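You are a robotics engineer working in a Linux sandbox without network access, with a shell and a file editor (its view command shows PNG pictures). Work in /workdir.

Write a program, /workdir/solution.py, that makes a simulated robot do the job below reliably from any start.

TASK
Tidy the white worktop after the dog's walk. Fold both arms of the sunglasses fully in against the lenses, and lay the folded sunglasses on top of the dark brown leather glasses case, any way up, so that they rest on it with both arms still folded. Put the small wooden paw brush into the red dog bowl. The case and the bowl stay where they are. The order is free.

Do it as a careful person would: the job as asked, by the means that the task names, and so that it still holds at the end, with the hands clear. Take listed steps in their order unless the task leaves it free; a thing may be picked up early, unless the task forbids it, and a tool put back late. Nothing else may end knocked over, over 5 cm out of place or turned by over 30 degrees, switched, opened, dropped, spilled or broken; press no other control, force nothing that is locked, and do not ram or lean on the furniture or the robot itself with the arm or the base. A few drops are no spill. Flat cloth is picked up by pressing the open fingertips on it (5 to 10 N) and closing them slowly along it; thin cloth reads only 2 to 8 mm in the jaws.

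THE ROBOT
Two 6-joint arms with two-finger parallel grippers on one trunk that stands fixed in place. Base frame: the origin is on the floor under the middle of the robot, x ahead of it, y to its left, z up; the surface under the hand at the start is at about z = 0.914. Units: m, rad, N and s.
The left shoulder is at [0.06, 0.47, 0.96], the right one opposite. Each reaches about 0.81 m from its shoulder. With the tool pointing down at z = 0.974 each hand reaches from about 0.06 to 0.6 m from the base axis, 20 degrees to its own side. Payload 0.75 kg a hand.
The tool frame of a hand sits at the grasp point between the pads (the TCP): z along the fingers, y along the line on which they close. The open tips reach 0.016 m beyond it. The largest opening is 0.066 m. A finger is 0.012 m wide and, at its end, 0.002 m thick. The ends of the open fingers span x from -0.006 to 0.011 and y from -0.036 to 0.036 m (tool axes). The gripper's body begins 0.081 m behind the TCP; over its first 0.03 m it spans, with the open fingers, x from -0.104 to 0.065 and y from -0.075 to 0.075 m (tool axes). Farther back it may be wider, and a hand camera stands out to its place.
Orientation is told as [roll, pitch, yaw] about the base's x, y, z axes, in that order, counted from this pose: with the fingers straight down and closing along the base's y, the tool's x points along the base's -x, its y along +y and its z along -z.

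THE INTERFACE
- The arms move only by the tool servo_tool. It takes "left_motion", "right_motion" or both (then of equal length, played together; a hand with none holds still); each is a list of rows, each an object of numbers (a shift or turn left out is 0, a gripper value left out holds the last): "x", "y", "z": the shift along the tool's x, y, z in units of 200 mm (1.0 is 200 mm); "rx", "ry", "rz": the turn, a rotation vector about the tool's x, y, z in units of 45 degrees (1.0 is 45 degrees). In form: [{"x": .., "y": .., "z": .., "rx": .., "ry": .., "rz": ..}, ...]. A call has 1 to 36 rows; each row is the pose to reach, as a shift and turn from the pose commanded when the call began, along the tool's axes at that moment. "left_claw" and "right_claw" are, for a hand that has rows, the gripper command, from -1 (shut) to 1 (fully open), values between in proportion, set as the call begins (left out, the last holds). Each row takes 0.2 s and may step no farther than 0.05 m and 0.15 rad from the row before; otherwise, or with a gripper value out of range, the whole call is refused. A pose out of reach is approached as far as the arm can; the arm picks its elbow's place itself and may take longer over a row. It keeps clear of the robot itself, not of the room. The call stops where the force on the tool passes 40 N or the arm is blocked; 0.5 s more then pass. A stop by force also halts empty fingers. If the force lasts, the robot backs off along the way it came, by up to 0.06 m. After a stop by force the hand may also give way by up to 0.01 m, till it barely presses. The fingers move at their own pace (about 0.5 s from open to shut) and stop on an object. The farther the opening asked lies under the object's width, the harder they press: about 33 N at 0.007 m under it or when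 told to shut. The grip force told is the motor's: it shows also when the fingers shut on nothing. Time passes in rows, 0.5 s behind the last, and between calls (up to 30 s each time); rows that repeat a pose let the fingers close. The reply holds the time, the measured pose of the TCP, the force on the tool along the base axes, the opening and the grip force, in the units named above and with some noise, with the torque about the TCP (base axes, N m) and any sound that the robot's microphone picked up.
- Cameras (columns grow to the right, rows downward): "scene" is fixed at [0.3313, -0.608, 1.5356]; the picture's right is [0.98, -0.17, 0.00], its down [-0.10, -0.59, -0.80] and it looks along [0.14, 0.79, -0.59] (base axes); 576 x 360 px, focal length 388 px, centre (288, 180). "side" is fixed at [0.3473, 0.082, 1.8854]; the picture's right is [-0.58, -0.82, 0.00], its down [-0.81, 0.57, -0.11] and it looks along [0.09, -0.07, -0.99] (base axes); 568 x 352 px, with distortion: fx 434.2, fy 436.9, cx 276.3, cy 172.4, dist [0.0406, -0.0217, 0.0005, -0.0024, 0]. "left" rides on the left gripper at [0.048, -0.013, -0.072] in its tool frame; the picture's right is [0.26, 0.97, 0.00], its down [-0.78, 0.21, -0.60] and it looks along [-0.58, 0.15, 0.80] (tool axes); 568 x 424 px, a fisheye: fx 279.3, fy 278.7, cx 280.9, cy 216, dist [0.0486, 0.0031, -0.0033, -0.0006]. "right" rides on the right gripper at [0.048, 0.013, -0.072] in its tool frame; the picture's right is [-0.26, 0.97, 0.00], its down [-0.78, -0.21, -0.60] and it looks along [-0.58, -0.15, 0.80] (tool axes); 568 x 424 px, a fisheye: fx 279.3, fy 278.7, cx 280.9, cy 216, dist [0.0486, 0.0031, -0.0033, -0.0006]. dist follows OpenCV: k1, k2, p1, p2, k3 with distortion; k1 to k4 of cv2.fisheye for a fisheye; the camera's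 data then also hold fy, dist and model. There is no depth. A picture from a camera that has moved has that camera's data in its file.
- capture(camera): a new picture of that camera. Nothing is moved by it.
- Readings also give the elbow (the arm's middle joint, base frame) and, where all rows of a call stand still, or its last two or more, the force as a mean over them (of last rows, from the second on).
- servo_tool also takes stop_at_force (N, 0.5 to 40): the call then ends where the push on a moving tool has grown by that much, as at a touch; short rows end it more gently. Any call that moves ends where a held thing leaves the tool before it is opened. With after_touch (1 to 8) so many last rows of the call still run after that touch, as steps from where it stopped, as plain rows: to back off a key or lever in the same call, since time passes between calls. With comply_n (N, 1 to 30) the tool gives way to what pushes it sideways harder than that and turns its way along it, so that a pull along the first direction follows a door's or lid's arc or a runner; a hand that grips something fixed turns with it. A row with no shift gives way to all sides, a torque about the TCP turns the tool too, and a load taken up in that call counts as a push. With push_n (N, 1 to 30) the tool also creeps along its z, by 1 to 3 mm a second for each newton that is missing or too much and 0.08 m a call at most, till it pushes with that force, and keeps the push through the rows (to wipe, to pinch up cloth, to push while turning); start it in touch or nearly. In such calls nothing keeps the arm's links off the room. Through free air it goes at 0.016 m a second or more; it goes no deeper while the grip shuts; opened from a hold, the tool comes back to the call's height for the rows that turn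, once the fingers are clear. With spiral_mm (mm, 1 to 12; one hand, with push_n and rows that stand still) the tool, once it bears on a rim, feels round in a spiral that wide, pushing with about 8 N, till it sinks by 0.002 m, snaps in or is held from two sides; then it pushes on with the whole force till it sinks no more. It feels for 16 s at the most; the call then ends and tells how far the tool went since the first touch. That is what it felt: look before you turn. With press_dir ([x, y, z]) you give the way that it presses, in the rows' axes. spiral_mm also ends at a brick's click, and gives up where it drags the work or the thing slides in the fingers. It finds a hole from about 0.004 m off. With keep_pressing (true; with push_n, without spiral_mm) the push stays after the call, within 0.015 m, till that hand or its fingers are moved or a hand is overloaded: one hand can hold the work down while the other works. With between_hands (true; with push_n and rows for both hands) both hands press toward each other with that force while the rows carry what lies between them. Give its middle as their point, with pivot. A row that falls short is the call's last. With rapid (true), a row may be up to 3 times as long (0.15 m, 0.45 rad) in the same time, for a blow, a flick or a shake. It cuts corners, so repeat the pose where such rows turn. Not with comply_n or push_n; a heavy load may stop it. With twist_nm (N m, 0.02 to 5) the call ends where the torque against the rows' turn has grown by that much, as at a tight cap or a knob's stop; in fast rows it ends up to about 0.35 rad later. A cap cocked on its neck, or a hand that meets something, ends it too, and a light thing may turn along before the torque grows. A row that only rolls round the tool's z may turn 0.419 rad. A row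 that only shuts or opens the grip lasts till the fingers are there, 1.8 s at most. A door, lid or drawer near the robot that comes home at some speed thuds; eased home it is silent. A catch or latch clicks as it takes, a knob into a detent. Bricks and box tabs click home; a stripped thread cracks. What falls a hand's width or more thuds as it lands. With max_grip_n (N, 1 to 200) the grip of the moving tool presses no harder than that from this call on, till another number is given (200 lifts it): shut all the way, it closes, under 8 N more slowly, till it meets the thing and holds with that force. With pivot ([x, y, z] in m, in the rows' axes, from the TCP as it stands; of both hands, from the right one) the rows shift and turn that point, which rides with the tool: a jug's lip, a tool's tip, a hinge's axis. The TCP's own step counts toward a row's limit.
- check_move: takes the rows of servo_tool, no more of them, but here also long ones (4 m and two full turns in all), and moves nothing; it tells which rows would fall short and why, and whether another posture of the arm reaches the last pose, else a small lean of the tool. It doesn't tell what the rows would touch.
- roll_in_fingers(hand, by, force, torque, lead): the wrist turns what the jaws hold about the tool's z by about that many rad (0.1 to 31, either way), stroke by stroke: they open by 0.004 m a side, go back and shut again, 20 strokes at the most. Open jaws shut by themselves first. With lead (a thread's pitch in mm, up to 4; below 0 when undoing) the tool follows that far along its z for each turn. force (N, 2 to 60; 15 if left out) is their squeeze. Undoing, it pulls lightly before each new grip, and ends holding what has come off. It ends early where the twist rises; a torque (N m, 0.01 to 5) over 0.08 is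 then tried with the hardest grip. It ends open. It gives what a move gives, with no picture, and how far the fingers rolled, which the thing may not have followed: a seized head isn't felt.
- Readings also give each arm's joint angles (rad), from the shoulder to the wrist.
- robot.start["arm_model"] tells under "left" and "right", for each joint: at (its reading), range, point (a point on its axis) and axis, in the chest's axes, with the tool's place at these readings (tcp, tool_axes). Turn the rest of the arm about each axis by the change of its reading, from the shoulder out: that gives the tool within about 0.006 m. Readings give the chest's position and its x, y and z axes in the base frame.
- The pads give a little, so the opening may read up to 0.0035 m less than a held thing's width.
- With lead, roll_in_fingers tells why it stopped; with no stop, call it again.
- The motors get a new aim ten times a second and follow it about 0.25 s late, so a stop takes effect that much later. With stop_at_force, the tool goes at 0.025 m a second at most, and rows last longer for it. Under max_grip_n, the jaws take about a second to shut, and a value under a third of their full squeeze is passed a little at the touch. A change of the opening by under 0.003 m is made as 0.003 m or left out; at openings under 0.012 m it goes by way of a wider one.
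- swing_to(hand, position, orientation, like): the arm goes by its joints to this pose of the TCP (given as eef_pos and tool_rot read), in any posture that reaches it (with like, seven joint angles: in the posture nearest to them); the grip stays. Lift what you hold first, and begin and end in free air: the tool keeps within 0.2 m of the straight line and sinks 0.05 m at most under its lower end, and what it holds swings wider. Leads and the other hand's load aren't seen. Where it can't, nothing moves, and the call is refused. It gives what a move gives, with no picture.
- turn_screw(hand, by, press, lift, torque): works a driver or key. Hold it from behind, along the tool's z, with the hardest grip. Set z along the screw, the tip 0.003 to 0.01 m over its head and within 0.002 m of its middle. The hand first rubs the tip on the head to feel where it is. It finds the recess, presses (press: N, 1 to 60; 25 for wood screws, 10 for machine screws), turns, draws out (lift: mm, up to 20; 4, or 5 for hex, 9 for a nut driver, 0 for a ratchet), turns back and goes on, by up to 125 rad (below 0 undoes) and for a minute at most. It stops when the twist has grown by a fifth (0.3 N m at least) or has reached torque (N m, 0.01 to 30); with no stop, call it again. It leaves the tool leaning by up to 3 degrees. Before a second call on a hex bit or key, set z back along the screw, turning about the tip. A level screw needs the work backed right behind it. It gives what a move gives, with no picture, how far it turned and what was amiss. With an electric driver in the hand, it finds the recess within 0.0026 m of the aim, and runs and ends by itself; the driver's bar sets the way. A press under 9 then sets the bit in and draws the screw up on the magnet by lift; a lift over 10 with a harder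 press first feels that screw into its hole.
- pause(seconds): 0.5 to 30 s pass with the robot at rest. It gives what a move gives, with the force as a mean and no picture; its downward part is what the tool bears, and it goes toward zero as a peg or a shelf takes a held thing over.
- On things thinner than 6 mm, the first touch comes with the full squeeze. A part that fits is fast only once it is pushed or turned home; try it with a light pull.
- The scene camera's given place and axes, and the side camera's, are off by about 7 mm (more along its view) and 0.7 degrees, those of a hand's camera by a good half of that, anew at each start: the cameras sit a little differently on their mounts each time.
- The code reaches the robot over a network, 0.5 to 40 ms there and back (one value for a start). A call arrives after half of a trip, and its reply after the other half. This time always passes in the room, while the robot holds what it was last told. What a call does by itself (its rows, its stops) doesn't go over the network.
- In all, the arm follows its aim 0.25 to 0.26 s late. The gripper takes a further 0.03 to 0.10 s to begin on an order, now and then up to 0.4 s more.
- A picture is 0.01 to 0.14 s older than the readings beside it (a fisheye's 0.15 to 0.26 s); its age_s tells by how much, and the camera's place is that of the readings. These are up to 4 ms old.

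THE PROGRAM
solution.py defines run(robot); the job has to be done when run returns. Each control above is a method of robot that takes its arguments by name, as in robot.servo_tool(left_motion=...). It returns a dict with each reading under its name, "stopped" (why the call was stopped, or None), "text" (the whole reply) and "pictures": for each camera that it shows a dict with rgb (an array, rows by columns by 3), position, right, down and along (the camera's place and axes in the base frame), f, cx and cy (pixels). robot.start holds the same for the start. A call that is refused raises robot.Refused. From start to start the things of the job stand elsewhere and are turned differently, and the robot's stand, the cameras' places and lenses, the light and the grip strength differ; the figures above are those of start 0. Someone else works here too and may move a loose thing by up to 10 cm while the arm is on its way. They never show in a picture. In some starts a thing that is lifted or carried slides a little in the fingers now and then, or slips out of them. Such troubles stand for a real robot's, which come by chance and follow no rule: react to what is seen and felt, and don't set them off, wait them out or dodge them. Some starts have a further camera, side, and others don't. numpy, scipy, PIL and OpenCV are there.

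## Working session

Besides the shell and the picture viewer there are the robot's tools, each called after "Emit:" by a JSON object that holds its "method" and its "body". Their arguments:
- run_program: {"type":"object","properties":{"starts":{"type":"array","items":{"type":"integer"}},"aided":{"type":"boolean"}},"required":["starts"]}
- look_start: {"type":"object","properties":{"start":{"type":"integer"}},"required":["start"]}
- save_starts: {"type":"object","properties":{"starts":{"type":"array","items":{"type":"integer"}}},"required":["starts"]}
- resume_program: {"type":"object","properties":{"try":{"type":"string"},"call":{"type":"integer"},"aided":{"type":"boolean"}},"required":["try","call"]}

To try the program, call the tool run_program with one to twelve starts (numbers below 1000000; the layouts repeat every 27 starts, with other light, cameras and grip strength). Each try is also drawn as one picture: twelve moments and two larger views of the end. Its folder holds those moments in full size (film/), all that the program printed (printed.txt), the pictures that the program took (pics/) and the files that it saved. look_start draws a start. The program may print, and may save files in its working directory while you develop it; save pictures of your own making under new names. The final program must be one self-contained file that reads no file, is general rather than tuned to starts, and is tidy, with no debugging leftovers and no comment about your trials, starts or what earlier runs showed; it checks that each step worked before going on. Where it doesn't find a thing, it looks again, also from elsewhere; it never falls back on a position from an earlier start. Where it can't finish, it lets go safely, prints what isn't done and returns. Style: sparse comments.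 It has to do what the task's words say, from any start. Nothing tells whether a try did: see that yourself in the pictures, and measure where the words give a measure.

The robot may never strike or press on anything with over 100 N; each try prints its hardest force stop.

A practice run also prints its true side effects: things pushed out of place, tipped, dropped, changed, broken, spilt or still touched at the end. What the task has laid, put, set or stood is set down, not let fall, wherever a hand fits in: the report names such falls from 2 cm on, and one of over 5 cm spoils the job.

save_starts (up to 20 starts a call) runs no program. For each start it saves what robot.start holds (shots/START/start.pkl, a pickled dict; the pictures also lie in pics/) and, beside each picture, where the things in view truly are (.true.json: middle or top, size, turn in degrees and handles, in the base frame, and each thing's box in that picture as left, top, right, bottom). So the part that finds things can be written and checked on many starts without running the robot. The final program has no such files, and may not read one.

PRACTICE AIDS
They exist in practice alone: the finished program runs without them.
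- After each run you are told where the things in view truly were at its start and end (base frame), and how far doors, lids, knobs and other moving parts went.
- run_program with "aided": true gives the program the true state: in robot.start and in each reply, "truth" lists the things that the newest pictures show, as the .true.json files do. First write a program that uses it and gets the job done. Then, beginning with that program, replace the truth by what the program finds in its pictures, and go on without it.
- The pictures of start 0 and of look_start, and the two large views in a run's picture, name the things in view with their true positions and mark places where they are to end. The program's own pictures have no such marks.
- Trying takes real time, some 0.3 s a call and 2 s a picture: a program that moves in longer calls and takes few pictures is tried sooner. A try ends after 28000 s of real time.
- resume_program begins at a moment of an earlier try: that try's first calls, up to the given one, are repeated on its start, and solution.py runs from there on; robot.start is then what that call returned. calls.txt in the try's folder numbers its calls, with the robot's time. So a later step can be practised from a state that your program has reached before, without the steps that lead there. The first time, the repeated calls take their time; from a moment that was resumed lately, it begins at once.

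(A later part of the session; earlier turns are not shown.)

Emit:
{"method": "run_program", "body": {"starts": [89,90,91,92,93,94,95,96]}}

```text
start 89: the program ran to its end; ended at 175 s after 102 calls; force stops 0; side effects: none; picture: runs/029_start89/film.png
truly, at the start (base frame, m): left sunglasses arm middle [0.412, -0.149, 0.997], turned to 0.0 degrees (shut 0.0, open 87.0); right sunglasses arm middle [0.42, -0.29, 0.997], turned to 0.0 degrees (shut 0.0, open 87.0); pair of sunglasses middle [0.414, -0.219, 0.917], turned -87.0 degrees; leather glasses case middle [0.299, -0.062, 0.93], turned -109.0 degrees; paw brush middle [0.495, -0.099, 0.931], turned -47.0 degrees; dog food bowl middle [0.486, 0.095, 0.941], turned -87.0 degrees; velvet hanger middle [0.657, 0.446, 1.25], turned -177.0 degrees; velvet hanger middle [0.649, 0.572, 1.25], turned -177.0 degrees; dotted dog lead middle [0.62, -0.15, 0.93], its own corners [[0.578, -0.074, 0.915], [0.627, -0.195, 0.915], [0.627, -0.195, 0.945], [0.579, -0.074, 0.945]], 19% lying open; lead loop clamp middle [0.629, -0.195, 0.931], turned 67.0 degrees; jar clasp middle [0.638, -0.011, 1.08], turned to 0.0 degrees (shut 0.0, open 75.0); snap hook middle [0.592, -0.035, 0.931], turned -119.0 degrees
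truly, at the end (base frame, m): left sunglasses arm middle [0.306, -0.051, 0.958], turned to 87.0 degrees (shut 0.0, open 87.0); right sunglasses arm middle [0.306, -0.052, 0.965], turned to 81.8 degrees (shut 0.0, open 87.0); pair of sunglasses middle [0.306, -0.051, 0.95], turned -109.0 degrees; leather glasses case middle [0.298, -0.062, 0.93], turned -109.0 degrees; paw brush middle [0.489, 0.093, 0.941], turned -41.0 degrees; dog food bowl middle [0.486, 0.095, 0.941], turned -87.0 degrees; crate bolt middle [0.27, -0.358, 0.641], slid to 0.0 (shut 0.0, open 0.043); velvet hanger middle [0.657, 0.446, 1.25], turned -177.0 degrees; right drawer middle [0.523, -0.615, 0.741], slid to 0.0 (shut 0.0, open 0.42); velvet hanger middle [0.649, 0.572, 1.25], turned -177.0 degrees
truly, parts that move: left sunglasses arm turns from 0 (shut) to 87 (open) degrees: 0 at the start, 0 to 87 on the way, 87 at the end; right sunglasses arm turns from 0 (shut) to 87 (open) degrees: 0 at the start, 0 to 81.9 on the way, 81.8 at the end; jar clasp turns from 0 (shut) to 75 (open) degrees: 0 at the start, 0 to 0 on the way, 0 at the end; crate bolt slides from 0 (shut) to 43 (open) mm: 0 at the start, 0 to 0 on the way, 0 at the end; right drawer slides from 0 (shut) to 420 (open) mm: 0 at the start, 0 to 0 on the way, 0 at the end; left drawer slides from 0 (shut) to 420 (open) mm: 0 at the start, 0 to 0 on the way, 0 at the end
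Setback: lost sight of the sunglasses

start 90: the program ran to its end; ended at 193 s after 98 calls; force stops 0; side effects: none; picture: runs/029_start90/film.png
truly, at the start (base frame, m): left sunglasses arm middle [0.43, 0.057, 0.997], turned to 0.0 degrees (shut 0.0, open 87.0); right sunglasses arm middle [0.424, -0.084, 0.997], turned to 0.0 degrees (shut 0.0, open 87.0); pair of sunglasses middle [0.425, -0.014, 0.917], turned -92.0 degrees; leather glasses case middle [0.321, 0.115, 0.93], turned -84.0 degrees; paw brush middle [0.514, 0.162, 0.931], turned 60.0 degrees; dog food bowl middle [0.477, 0.356, 0.941], turned 159.0 degrees; jar clasp middle [0.667, 0.172, 1.08], turned to 0.0 degrees (shut 0.0, open 75.0); snap hook middle [0.62, 0.153, 0.931], turned -124.0 degrees; brass post box middle [0.699, -0.617, 1.093], turned -145.0 degrees; treat jar lid middle [0.697, 0.199, 1.131], turned to -0.0 degrees (shut 0.0, open 150.0); dog biscuit middle [0.679, 0.204, 1.021], turned -41.0 degrees; dotted dog lead middle [0.637, 0.036, 0.93], its own corners [[0.602, 0.115, 0.915], [0.639, -0.01, 0.915], [0.639, -0.01, 0.945], [0.603, 0.115, 0.945]], 19% lying open
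truly, at the end (base frame, m): left sunglasses arm middle [0.321, 0.123, 0.958], turned to 87.0 degrees (shut 0.0, open 87.0); right sunglasses arm middle [0.321, 0.122, 0.965], turned to 81.8 degrees (shut 0.0, open 87.0); pair of sunglasses middle [0.32, 0.123, 0.95], turned -84.0 degrees; leather glasses case middle [0.32, 0.115, 0.93], turned -84.0 degrees; paw brush middle [0.477, 0.356, 0.941], turned 149.0 degrees; dog food bowl middle [0.477, 0.356, 0.941], turned 159.0 degrees; right drawer middle [0.496, -0.418, 0.741], slid to 0.0 (shut 0.0, open 0.42)
truly, parts that move: left sunglasses arm turns from 0 (shut) to 87 (open) degrees: 0 at the start, 0 to 87 on the way, 87 at the end; right sunglasses arm turns from 0 (shut) to 87 (open) degrees: 0 at the start, 0 to 81.8 on the way, 81.8 at the end; jar clasp turns from 0 (shut) to 75 (open) degrees: 0 at the start, 0 to 0 on the way, 0 at the end; treat jar lid turns from 0 (shut) to 150 (open) degrees: -0 at the start, -0 to -0 on the way, -0 at the end; right drawer slides from 0 (shut) to 420 (open) mm: 0 at the start, 0 to 0 on the way, 0 at the end; left drawer slides from 0 (shut) to 420 (open) mm: 0 at the start, 0 to 0 on the way, 0 at the end

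start 91: the program ran to its end; ended at 177 s after 91 calls; force stops 0; side effects: none; picture: runs/029_start91/film.png
truly, at the start (base frame, m): left sunglasses arm middle [0.494, -0.032, 0.997], turned to 0.0 degrees (shut 0.0, open 87.0); right sunglasses arm middle [0.483, -0.173, 0.997], turned to 0.0 degrees (shut 0.0, open 87.0); pair of sunglasses middle [0.486, -0.102, 0.917], turned -95.0 degrees; leather glasses case middle [0.417, 0.12, 0.93], turned 68.0 degrees; paw brush middle [0.569, 0.015, 0.931], turned 82.0 degrees; dog food bowl middle [0.6, 0.2, 0.941], turned -95.0 degrees
truly, at the end (base frame, m): left sunglasses arm middle [0.418, 0.114, 0.958], turned to 87.0 degrees (shut 0.0, open 87.0); right sunglasses arm middle [0.418, 0.114, 0.965], turned to 81.8 degrees (shut 0.0, open 87.0); pair of sunglasses middle [0.418, 0.115, 0.95], turned -112.0 degrees; leather glasses case middle [0.417, 0.12, 0.93], turned 68.0 degrees; paw brush middle [0.604, 0.198, 0.941], turned 136.0 degrees; dog food bowl middle [0.6, 0.2, 0.941], turned -95.0 degrees; right drawer middle [0.54, -0.509, 0.741], slid to 0.0 (shut 0.0, open 0.42)
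truly, parts that move: left sunglasses arm turns from 0 (shut) to 87 (open) degrees: 0 at the start, 0 to 87 on the way, 87 at the end; right sunglasses arm turns from 0 (shut) to 87 (open) degrees: 0 at the start, 0 to 81.8 on the way, 81.8 at the end; right drawer slides from 0 (shut) to 420 (open) mm: 0 at the start, 0 to 0 on the way, 0 at the end; left drawer slides from 0 (shut) to 420 (open) mm: 0 at the start, 0 to 0 on the way, 0 at the end; jar clasp turns from 0 (shut) to 75 (open) degrees: 0 at the start, 0 to 0 on the way, 0 at the end; crate bolt slides from 0 (shut) to 43 (open) mm: 0 at the start, 0 to 0 on the way, 0 at the end
Setback: the sunglasses moved

start 92: the program ran to its end; ended at 162 s after 87 calls; force stops 0; side effects: none; picture: runs/029_start92/film.png
truly, at the start (base frame, m): left sunglasses arm middle [0.431, 0.087, 0.997], turned to 0.0 degrees (shut 0.0, open 87.0); right sunglasses arm middle [0.434, -0.054, 0.997], turned to 0.0 degrees (shut 0.0, open 87.0); pair of sunglasses middle [0.43, 0.016, 0.917], turned -89.0 degrees; leather glasses case middle [0.332, 0.163, 0.93], turned 16.0 degrees; paw brush middle [0.491, 0.144, 0.931], turned -31.0 degrees; dog food bowl middle [0.405, 0.361, 0.941], turned 118.0 degrees; jar clasp middle [0.661, 0.217, 1.08], turned to 0.0 degrees (shut 0.0, open 75.0); snap hook middle [0.614, 0.195, 0.931], turned -121.0 degrees; treat jar lid middle [0.689, 0.245, 1.131], turned to -0.0 degrees (shut 0.0, open 150.0); dog biscuit middle [0.671, 0.249, 1.021], turned -38.0 degrees; dog biscuit middle [0.665, 0.261, 0.998], turned 83.0 degrees; dog biscuit middle [0.67, 0.288, 0.991], turned -128.0 degrees; dog biscuit middle [0.661, 0.281, 0.959], turned -107.0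 degrees; dog biscuit middle [0.678, 0.262, 0.979], turned 162.0 degrees; dog biscuit middle [0.673, 0.245, 0.958], turned 67.0 degrees; dog biscuit middle [0.662, 0.278, 0.937], turned -81.0 degrees
truly, at the end (base frame, m): left sunglasses arm middle [0.326, 0.162, 0.958], turned to 87.0 degrees (shut 0.0, open 87.0); right sunglasses arm middle [0.326, 0.163, 0.965], turned to 81.8 degrees (shut 0.0, open 87.0); pair of sunglasses middle [0.326, 0.161, 0.95], turned 16.0 degrees; leather glasses case middle [0.332, 0.163, 0.93], turned 16.0 degrees; paw brush middle [0.405, 0.361, 0.941], turned -15.0 degrees; dog food bowl middle [0.405, 0.361, 0.941], turned 118.0 degrees; right drawer middle [0.525, -0.383, 0.741], slid to 0.0 (shut 0.0, open 0.42)
truly, parts that move: left sunglasses arm turns from 0 (shut) to 87 (open) degrees: 0 at the start, 0 to 87 on the way, 87 at the end; right sunglasses arm turns from 0 (shut) to 87 (open) degrees: 0 at the start, 0 to 81.8 on the way, 81.8 at the end; jar clasp turns from 0 (shut) to 75 (open) degrees: 0 at the start, 0 to 0 on the way, 0 at the end; treat jar lid turns from 0 (shut) to 150 (open) degrees: -0 at the start, -0 to -0 on the way, -0 at the end; right drawer slides from 0 (shut) to 420 (open) mm: 0 at the start, 0 to 0 on the way, 0 at the end; left drawer slides from 0 (shut) to 420 (open) mm: 0 at the start, 0 to 0 on the way, 0 at the end; crate bolt slides from 0 (shut) to 43 (open) mm: 0 at the start, 0 to 0 on the way, 0 at the end

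start 93: the program ran to its end; ended at 172 s after 84 calls; force stops 0; side effects: none; picture: runs/029_start93/film.png
truly, at the start (base frame, m): left sunglasses arm middle [0.492, -0.007, 0.997], turned to 0.0 degrees (shut 0.0, open 87.0); right sunglasses arm middle [0.491, -0.148, 0.997], turned to 0.0 degrees (shut 0.0, open 87.0); pair of sunglasses middle [0.489, -0.078, 0.917], turned -90.0 degrees; leather glasses case middle [0.37, 0.107, 0.93], turned -119.0 degrees; paw brush middle [0.578, -0.042, 0.931], turned -77.0 degrees; dog food bowl middle [0.582, 0.232, 0.941], turned -90.0 degrees
truly, at the end (base frame, m): left sunglasses arm middle [0.377, 0.114, 0.958], turned to 87.0 degrees (shut 0.0, open 87.0); right sunglasses arm middle [0.377, 0.114, 0.965], turned to 81.8 degrees (shut 0.0, open 87.0); pair of sunglasses middle [0.376, 0.115, 0.95], turned -119.0 degrees; leather glasses case middle [0.37, 0.108, 0.93], turned -119.0 degrees; paw brush middle [0.588, 0.23, 0.941], turned -32.0 degrees; dog food bowl middle [0.582, 0.232, 0.941], turned -90.0 degrees; right drawer middle [0.573, -0.479, 0.741], slid to 0.0 (shut 0.0, open 0.42)
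truly, parts that move: left sunglasses arm turns from 0 (shut) to 87 (open) degrees: 0 at the start, 0 to 87 on the way, 87 at the end; right sunglasses arm turns from 0 (shut) to 87 (open) degrees: 0 at the start, 0 to 81.8 on the way, 81.8 at the end; right drawer slides from 0 (shut) to 420 (open) mm: 0 at the start, 0 to 0 on the way, 0 at the end; left drawer slides from 0 (shut) to 420 (open) mm: 0 at the start, 0 to 0 on the way, 0 at the end; jar clasp turns from 0 (shut) to 75 (open) degrees: 0 at the start, 0 to 0 on the way, 0 at the end; crate bolt slides from 0 (shut) to 43 (open) mm: 0 at the start, 0 to 0 on the way, 0 at the end

start 94: the program ran to its end; ended at 187 s after 95 calls; force stops 0; side effects: none; picture: runs/029_start94/film.png
truly, at the start (base frame, m): left sunglasses arm middle [0.459, 0.065, 0.997], turned to 0.0 degrees (shut 0.0, open 87.0); right sunglasses arm middle [0.464, -0.076, 0.997], turned to 0.0 degrees (shut 0.0, open 87.0); pair of sunglasses middle [0.459, -0.006, 0.917], turned -88.0 degrees; leather glasses case middle [0.357, 0.154, 0.93], turned 162.0 degrees; paw brush middle [0.526, 0.055, 0.931], turned 97.0 degrees; dog food bowl middle [0.418, 0.34, 0.941], turned 178.0 degrees; jar clasp middle [0.686, 0.198, 1.08], turned to 0.0 degrees (shut 0.0, open 75.0); snap hook middle [0.64, 0.175, 0.931], turned -120.0 degrees
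truly, at the end (base frame, m): left sunglasses arm middle [0.365, 0.154, 0.958], turned to 87.0 degrees (shut 0.0, open 87.0); right sunglasses arm middle [0.366, 0.154, 0.965], turned to 81.8 degrees (shut 0.0, open 87.0); pair of sunglasses middle [0.365, 0.153, 0.95], turned -18.0 degrees; leather glasses case middle [0.358, 0.156, 0.93], turned 162.0 degrees; paw brush middle [0.42, 0.338, 0.941], turned 150.0 degrees; dog food bowl middle [0.418, 0.34, 0.941], turned 178.0 degrees; right drawer middle [0.561, -0.403, 0.741], slid to 0.0 (shut 0.0, open 0.42)
truly, parts that move: left sunglasses arm turns from 0 (shut) to 87 (open) degrees: 0 at the start, 0 to 87 on the way, 87 at the end; right sunglasses arm turns from 0 (shut) to 87 (open) degrees: 0 at the start, 0 to 81.9 on the way, 81.8 at the end; jar clasp turns from 0 (shut) to 75 (open) degrees: 0 at the start, 0 to 0 on the way, 0 at the end; right drawer slides from 0 (shut) to 420 (open) mm: 0 at the start, 0 to 0 on the way, 0 at the end; left drawer slides from 0 (shut) to 420 (open) mm: 0 at the start, 0 to 0 on the way, 0 at the end; treat jar lid turns from 0 (shut) to 150 (open) degrees: -0 at the start, -0 to -0 on the way, -0 at the end

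start 95: the program ran to its end; ended at 165 s after 81 calls; force stops 0; side effects: none; picture: runs/029_start95/film.png
truly, at the start (base frame, m): left sunglasses arm middle [0.512, -0.051, 0.997], turned to 0.0 degrees (shut 0.0, open 87.0); right sunglasses arm middle [0.519, -0.192, 0.997], turned to 0.0 degrees (shut 0.0, open 87.0); pair of sunglasses middle [0.513, -0.121, 0.917], turned -87.0 degrees; leather glasses case middle [0.395, 0.077, 0.93], turned -5.0 degrees; paw brush middle [0.581, 0.012, 0.931], turned 101.0 degrees; dog food bowl middle [0.486, 0.259, 0.941], turned 10.0 degrees
truly, at the end (base frame, m): left sunglasses arm middle [0.39, 0.077, 0.958], turned to 87.0 degrees (shut 0.0, open 87.0); right sunglasses arm middle [0.389, 0.077, 0.965], turned to 81.8 degrees (shut 0.0, open 87.0); pair of sunglasses middle [0.389, 0.078, 0.95], turned 175.0 degrees; leather glasses case middle [0.395, 0.077, 0.93], turned -5.0 degrees; paw brush middle [0.493, 0.253, 0.941], turned 134.0 degrees; dog food bowl middle [0.486, 0.259, 0.941], turned 10.0 degrees
truly, parts that move: left sunglasses arm turns from 0 (shut) to 87 (open) degrees: 0 at the start, 0 to 87 on the way, 87 at the end; right sunglasses arm turns from 0 (shut) to 87 (open) degrees: 0 at the start, 0 to 81.8 on the way, 81.8 at the end; left drawer slides from 0 (shut) to 420 (open) mm: 0 at the start, 0 to 0 on the way, 0 at the end; jar clasp turns from 0 (shut) to 75 (open) degrees: 0 at the start, 0 to 0 on the way, 0 at the end; crate bolt slides from 0 (shut) to 43 (open) mm: 0 at the start, 0 to 0 on the way, 0 at the end; right drawer slides from 0 (shut) to 420 (open) mm: 0 at the start, 0 to 0 on the way, 0 at the end

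start 96: the program ran to its end; ended at 213 s after 117 calls; force stops 0; side effects: none; picture: runs/029_start96/film.png
truly, at the start (base frame, m): left sunglasses arm middle [0.44, 0.074, 0.997], turned to 0.0 degrees (shut 0.0, open 87.0); right sunglasses arm middle [0.439, -0.067, 0.997], turned to 0.0 degrees (shut 0.0, open 87.0); pair of sunglasses middle [0.437, 0.004, 0.917], turned -90.0 degrees; leather glasses case middle [0.331, 0.103, 0.93], turned -70.0 degrees; paw brush middle [0.52, 0.146, 0.931], turned -75.0 degrees; dog food bowl middle [0.403, 0.371, 0.941], turned -24.0 degrees; jar clasp middle [0.674, 0.197, 1.08], turned to 0.0 degrees (shut 0.0, open 75.0); snap hook middle [0.627, 0.177, 0.931], turned -123.0 degrees; treat jar lid middle [0.703, 0.224, 1.131], turned to -0.0 degrees (shut 0.0, open 150.0); dog biscuit middle [0.685, 0.229, 1.021], turned -40.0 degrees; dog biscuit middle [0.68, 0.241, 0.998], turned 82.0 degrees; dog biscuit middle [0.685, 0.268, 0.991], turned -129.0 degrees; dog biscuit middle [0.676, 0.261, 0.959], turned -109.0 degrees; dog biscuit middle [0.693, 0.242, 0.979], turned 161.0 degrees; dog biscuit middle [0.687, 0.224, 0.958], turned 65.0 degrees; dotted dog lead middle [0.648, 0.06, 0.93], its own corners [[0.611, 0.138, 0.915], [0.652, 0.014, 0.915], [0.651, 0.014, 0.945], [0.611, 0.138, 0.945]], 19% lying open
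truly, at the end (base frame, m): left sunglasses arm middle [0.329, 0.113, 0.958], turned to 87.0 degrees (shut 0.0, open 87.0); right sunglasses arm middle [0.329, 0.113, 0.965], turned to 81.8 degrees (shut 0.0, open 87.0); pair of sunglasses middle [0.328, 0.113, 0.95], turned -70.0 degrees; leather glasses case middle [0.332, 0.106, 0.93], turned -69.0 degrees; paw brush middle [0.403, 0.37, 0.941], turned -15.0 degrees; dog food bowl middle [0.403, 0.371, 0.941], turned -24.0 degrees; right drawer middle [0.521, -0.398, 0.741], slid to 0.0 (shut 0.0, open 0.42)
truly, parts that move: left sunglasses arm turns from 0 (shut) to 87 (open) degrees: 0 at the start, 0 to 87 on the way, 87 at the end; right sunglasses arm turns from 0 (shut) to 87 (open) degrees: 0 at the start, 0 to 82 on the way, 81.8 at the end; jar clasp turns from 0 (shut) to 75 (open) degrees: 0 at the start, 0 to 0 on the way, 0 at the end; treat jar lid turns from 0 (shut) to 150 (open) degrees: -0 at the start, -0 to -0 on the way, -0 at the end; right drawer slides from 0 (shut) to 420 (open) mm: 0 at the start, 0 to 0 on the way, 0 at the end; left drawer slides from 0 (shut) to 420 (open) mm: 0 at the start, 0 to 0 on the way, 0 at the end
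Setback: the left arm stopped in row 7 (left hand): the held thing left the tool; the commanded pose is now the measured one
```

View /workdir/runs/029_start96/film.png

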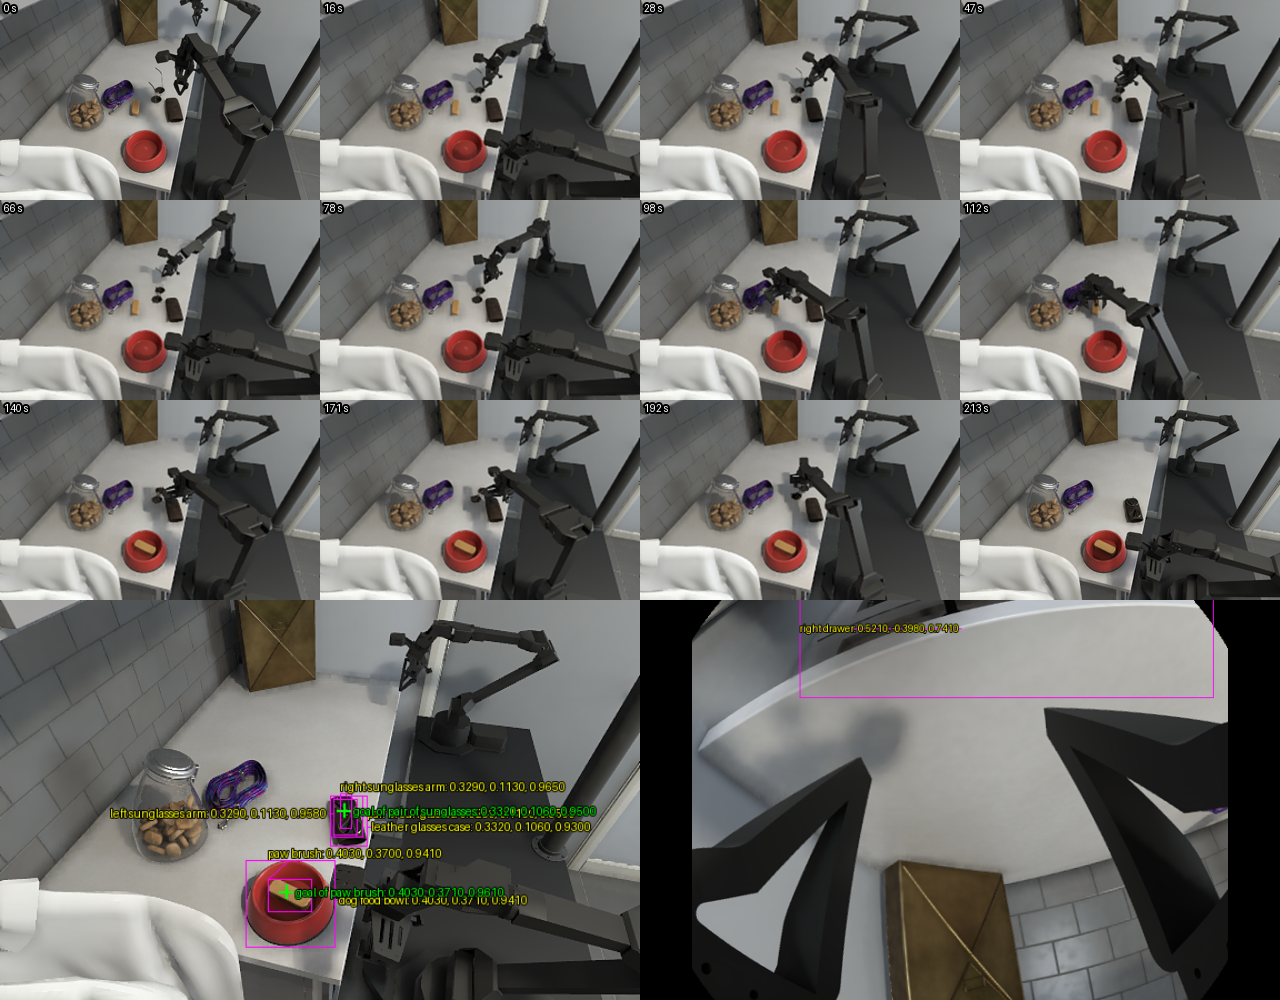

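View /workdir/runs/029_start89/film.png

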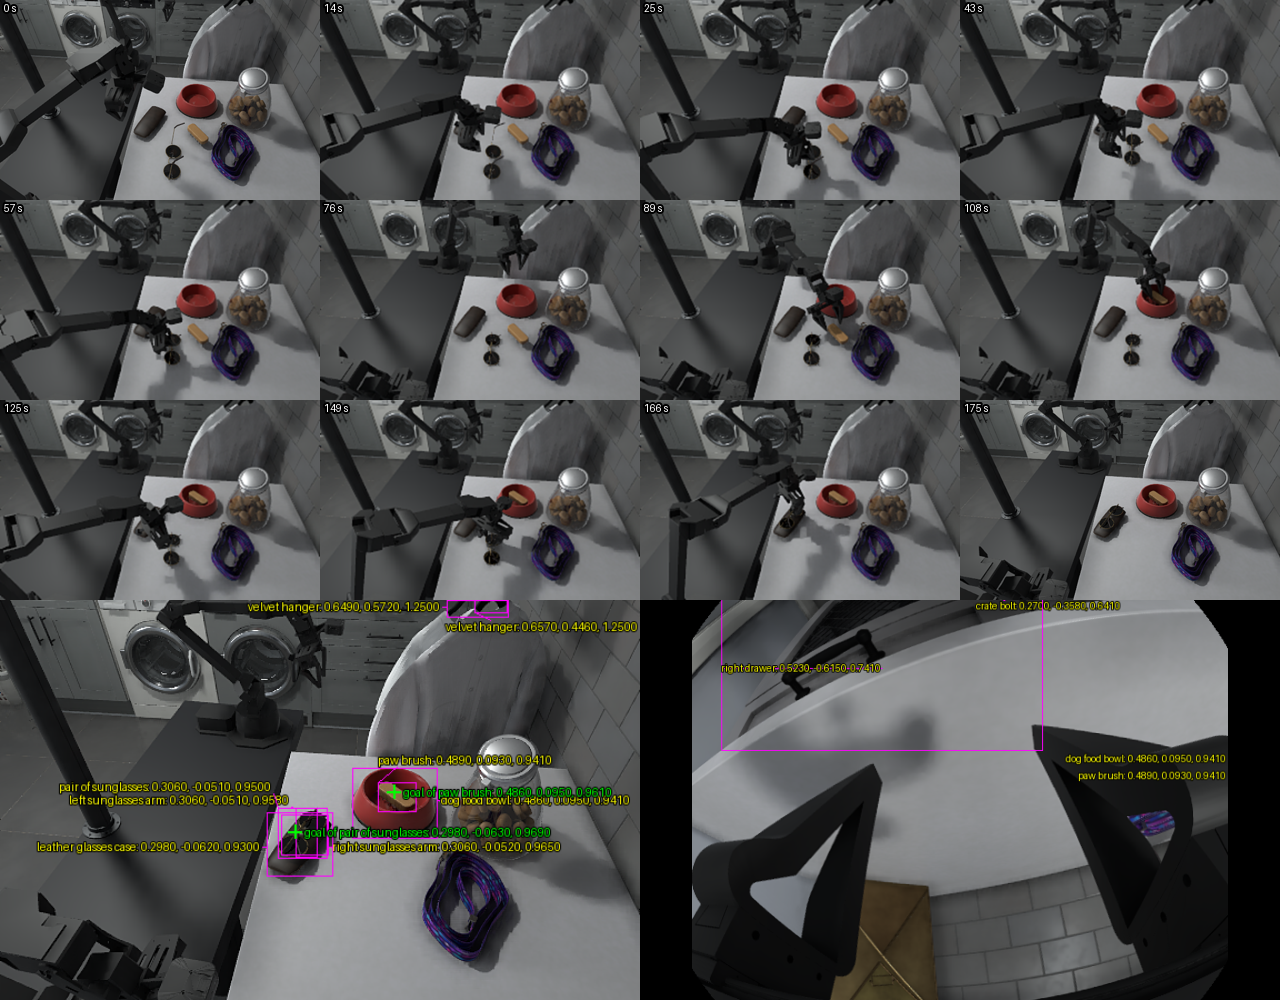

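```bash
cd /workdir && for d in runs/026_* runs/028_* runs/029_*; do cmp -s $d/solution.py solution.py || echo "DIFF $d"; if [ -s $d/printed.txt ]; then echo "$d: $(cat $d/printed.txt | tr '\n' '|')"; fi; done; grep -n "#" solution.py | wc -l; grep -n -i "start [0-9]\|trial\|earlier\|debug\|TODO" solution.py
```

```text
runs/026_start75: Setback: the paw brush moved|
runs/028_start84: Setback: the left arm stopped in row 4 (left hand): the held thing left the tool; the commanded pose is now the measured one|
runs/028_start86: Setback: the paw brush moved|
runs/029_start89: Setback: lost sight of the sunglasses|
runs/029_start91: Setback: the sunglasses moved|
runs/029_start96: Setback: the left arm stopped in row 7 (left hand): the held thing left the tool; the commanded pose is now the measured one|
2
```

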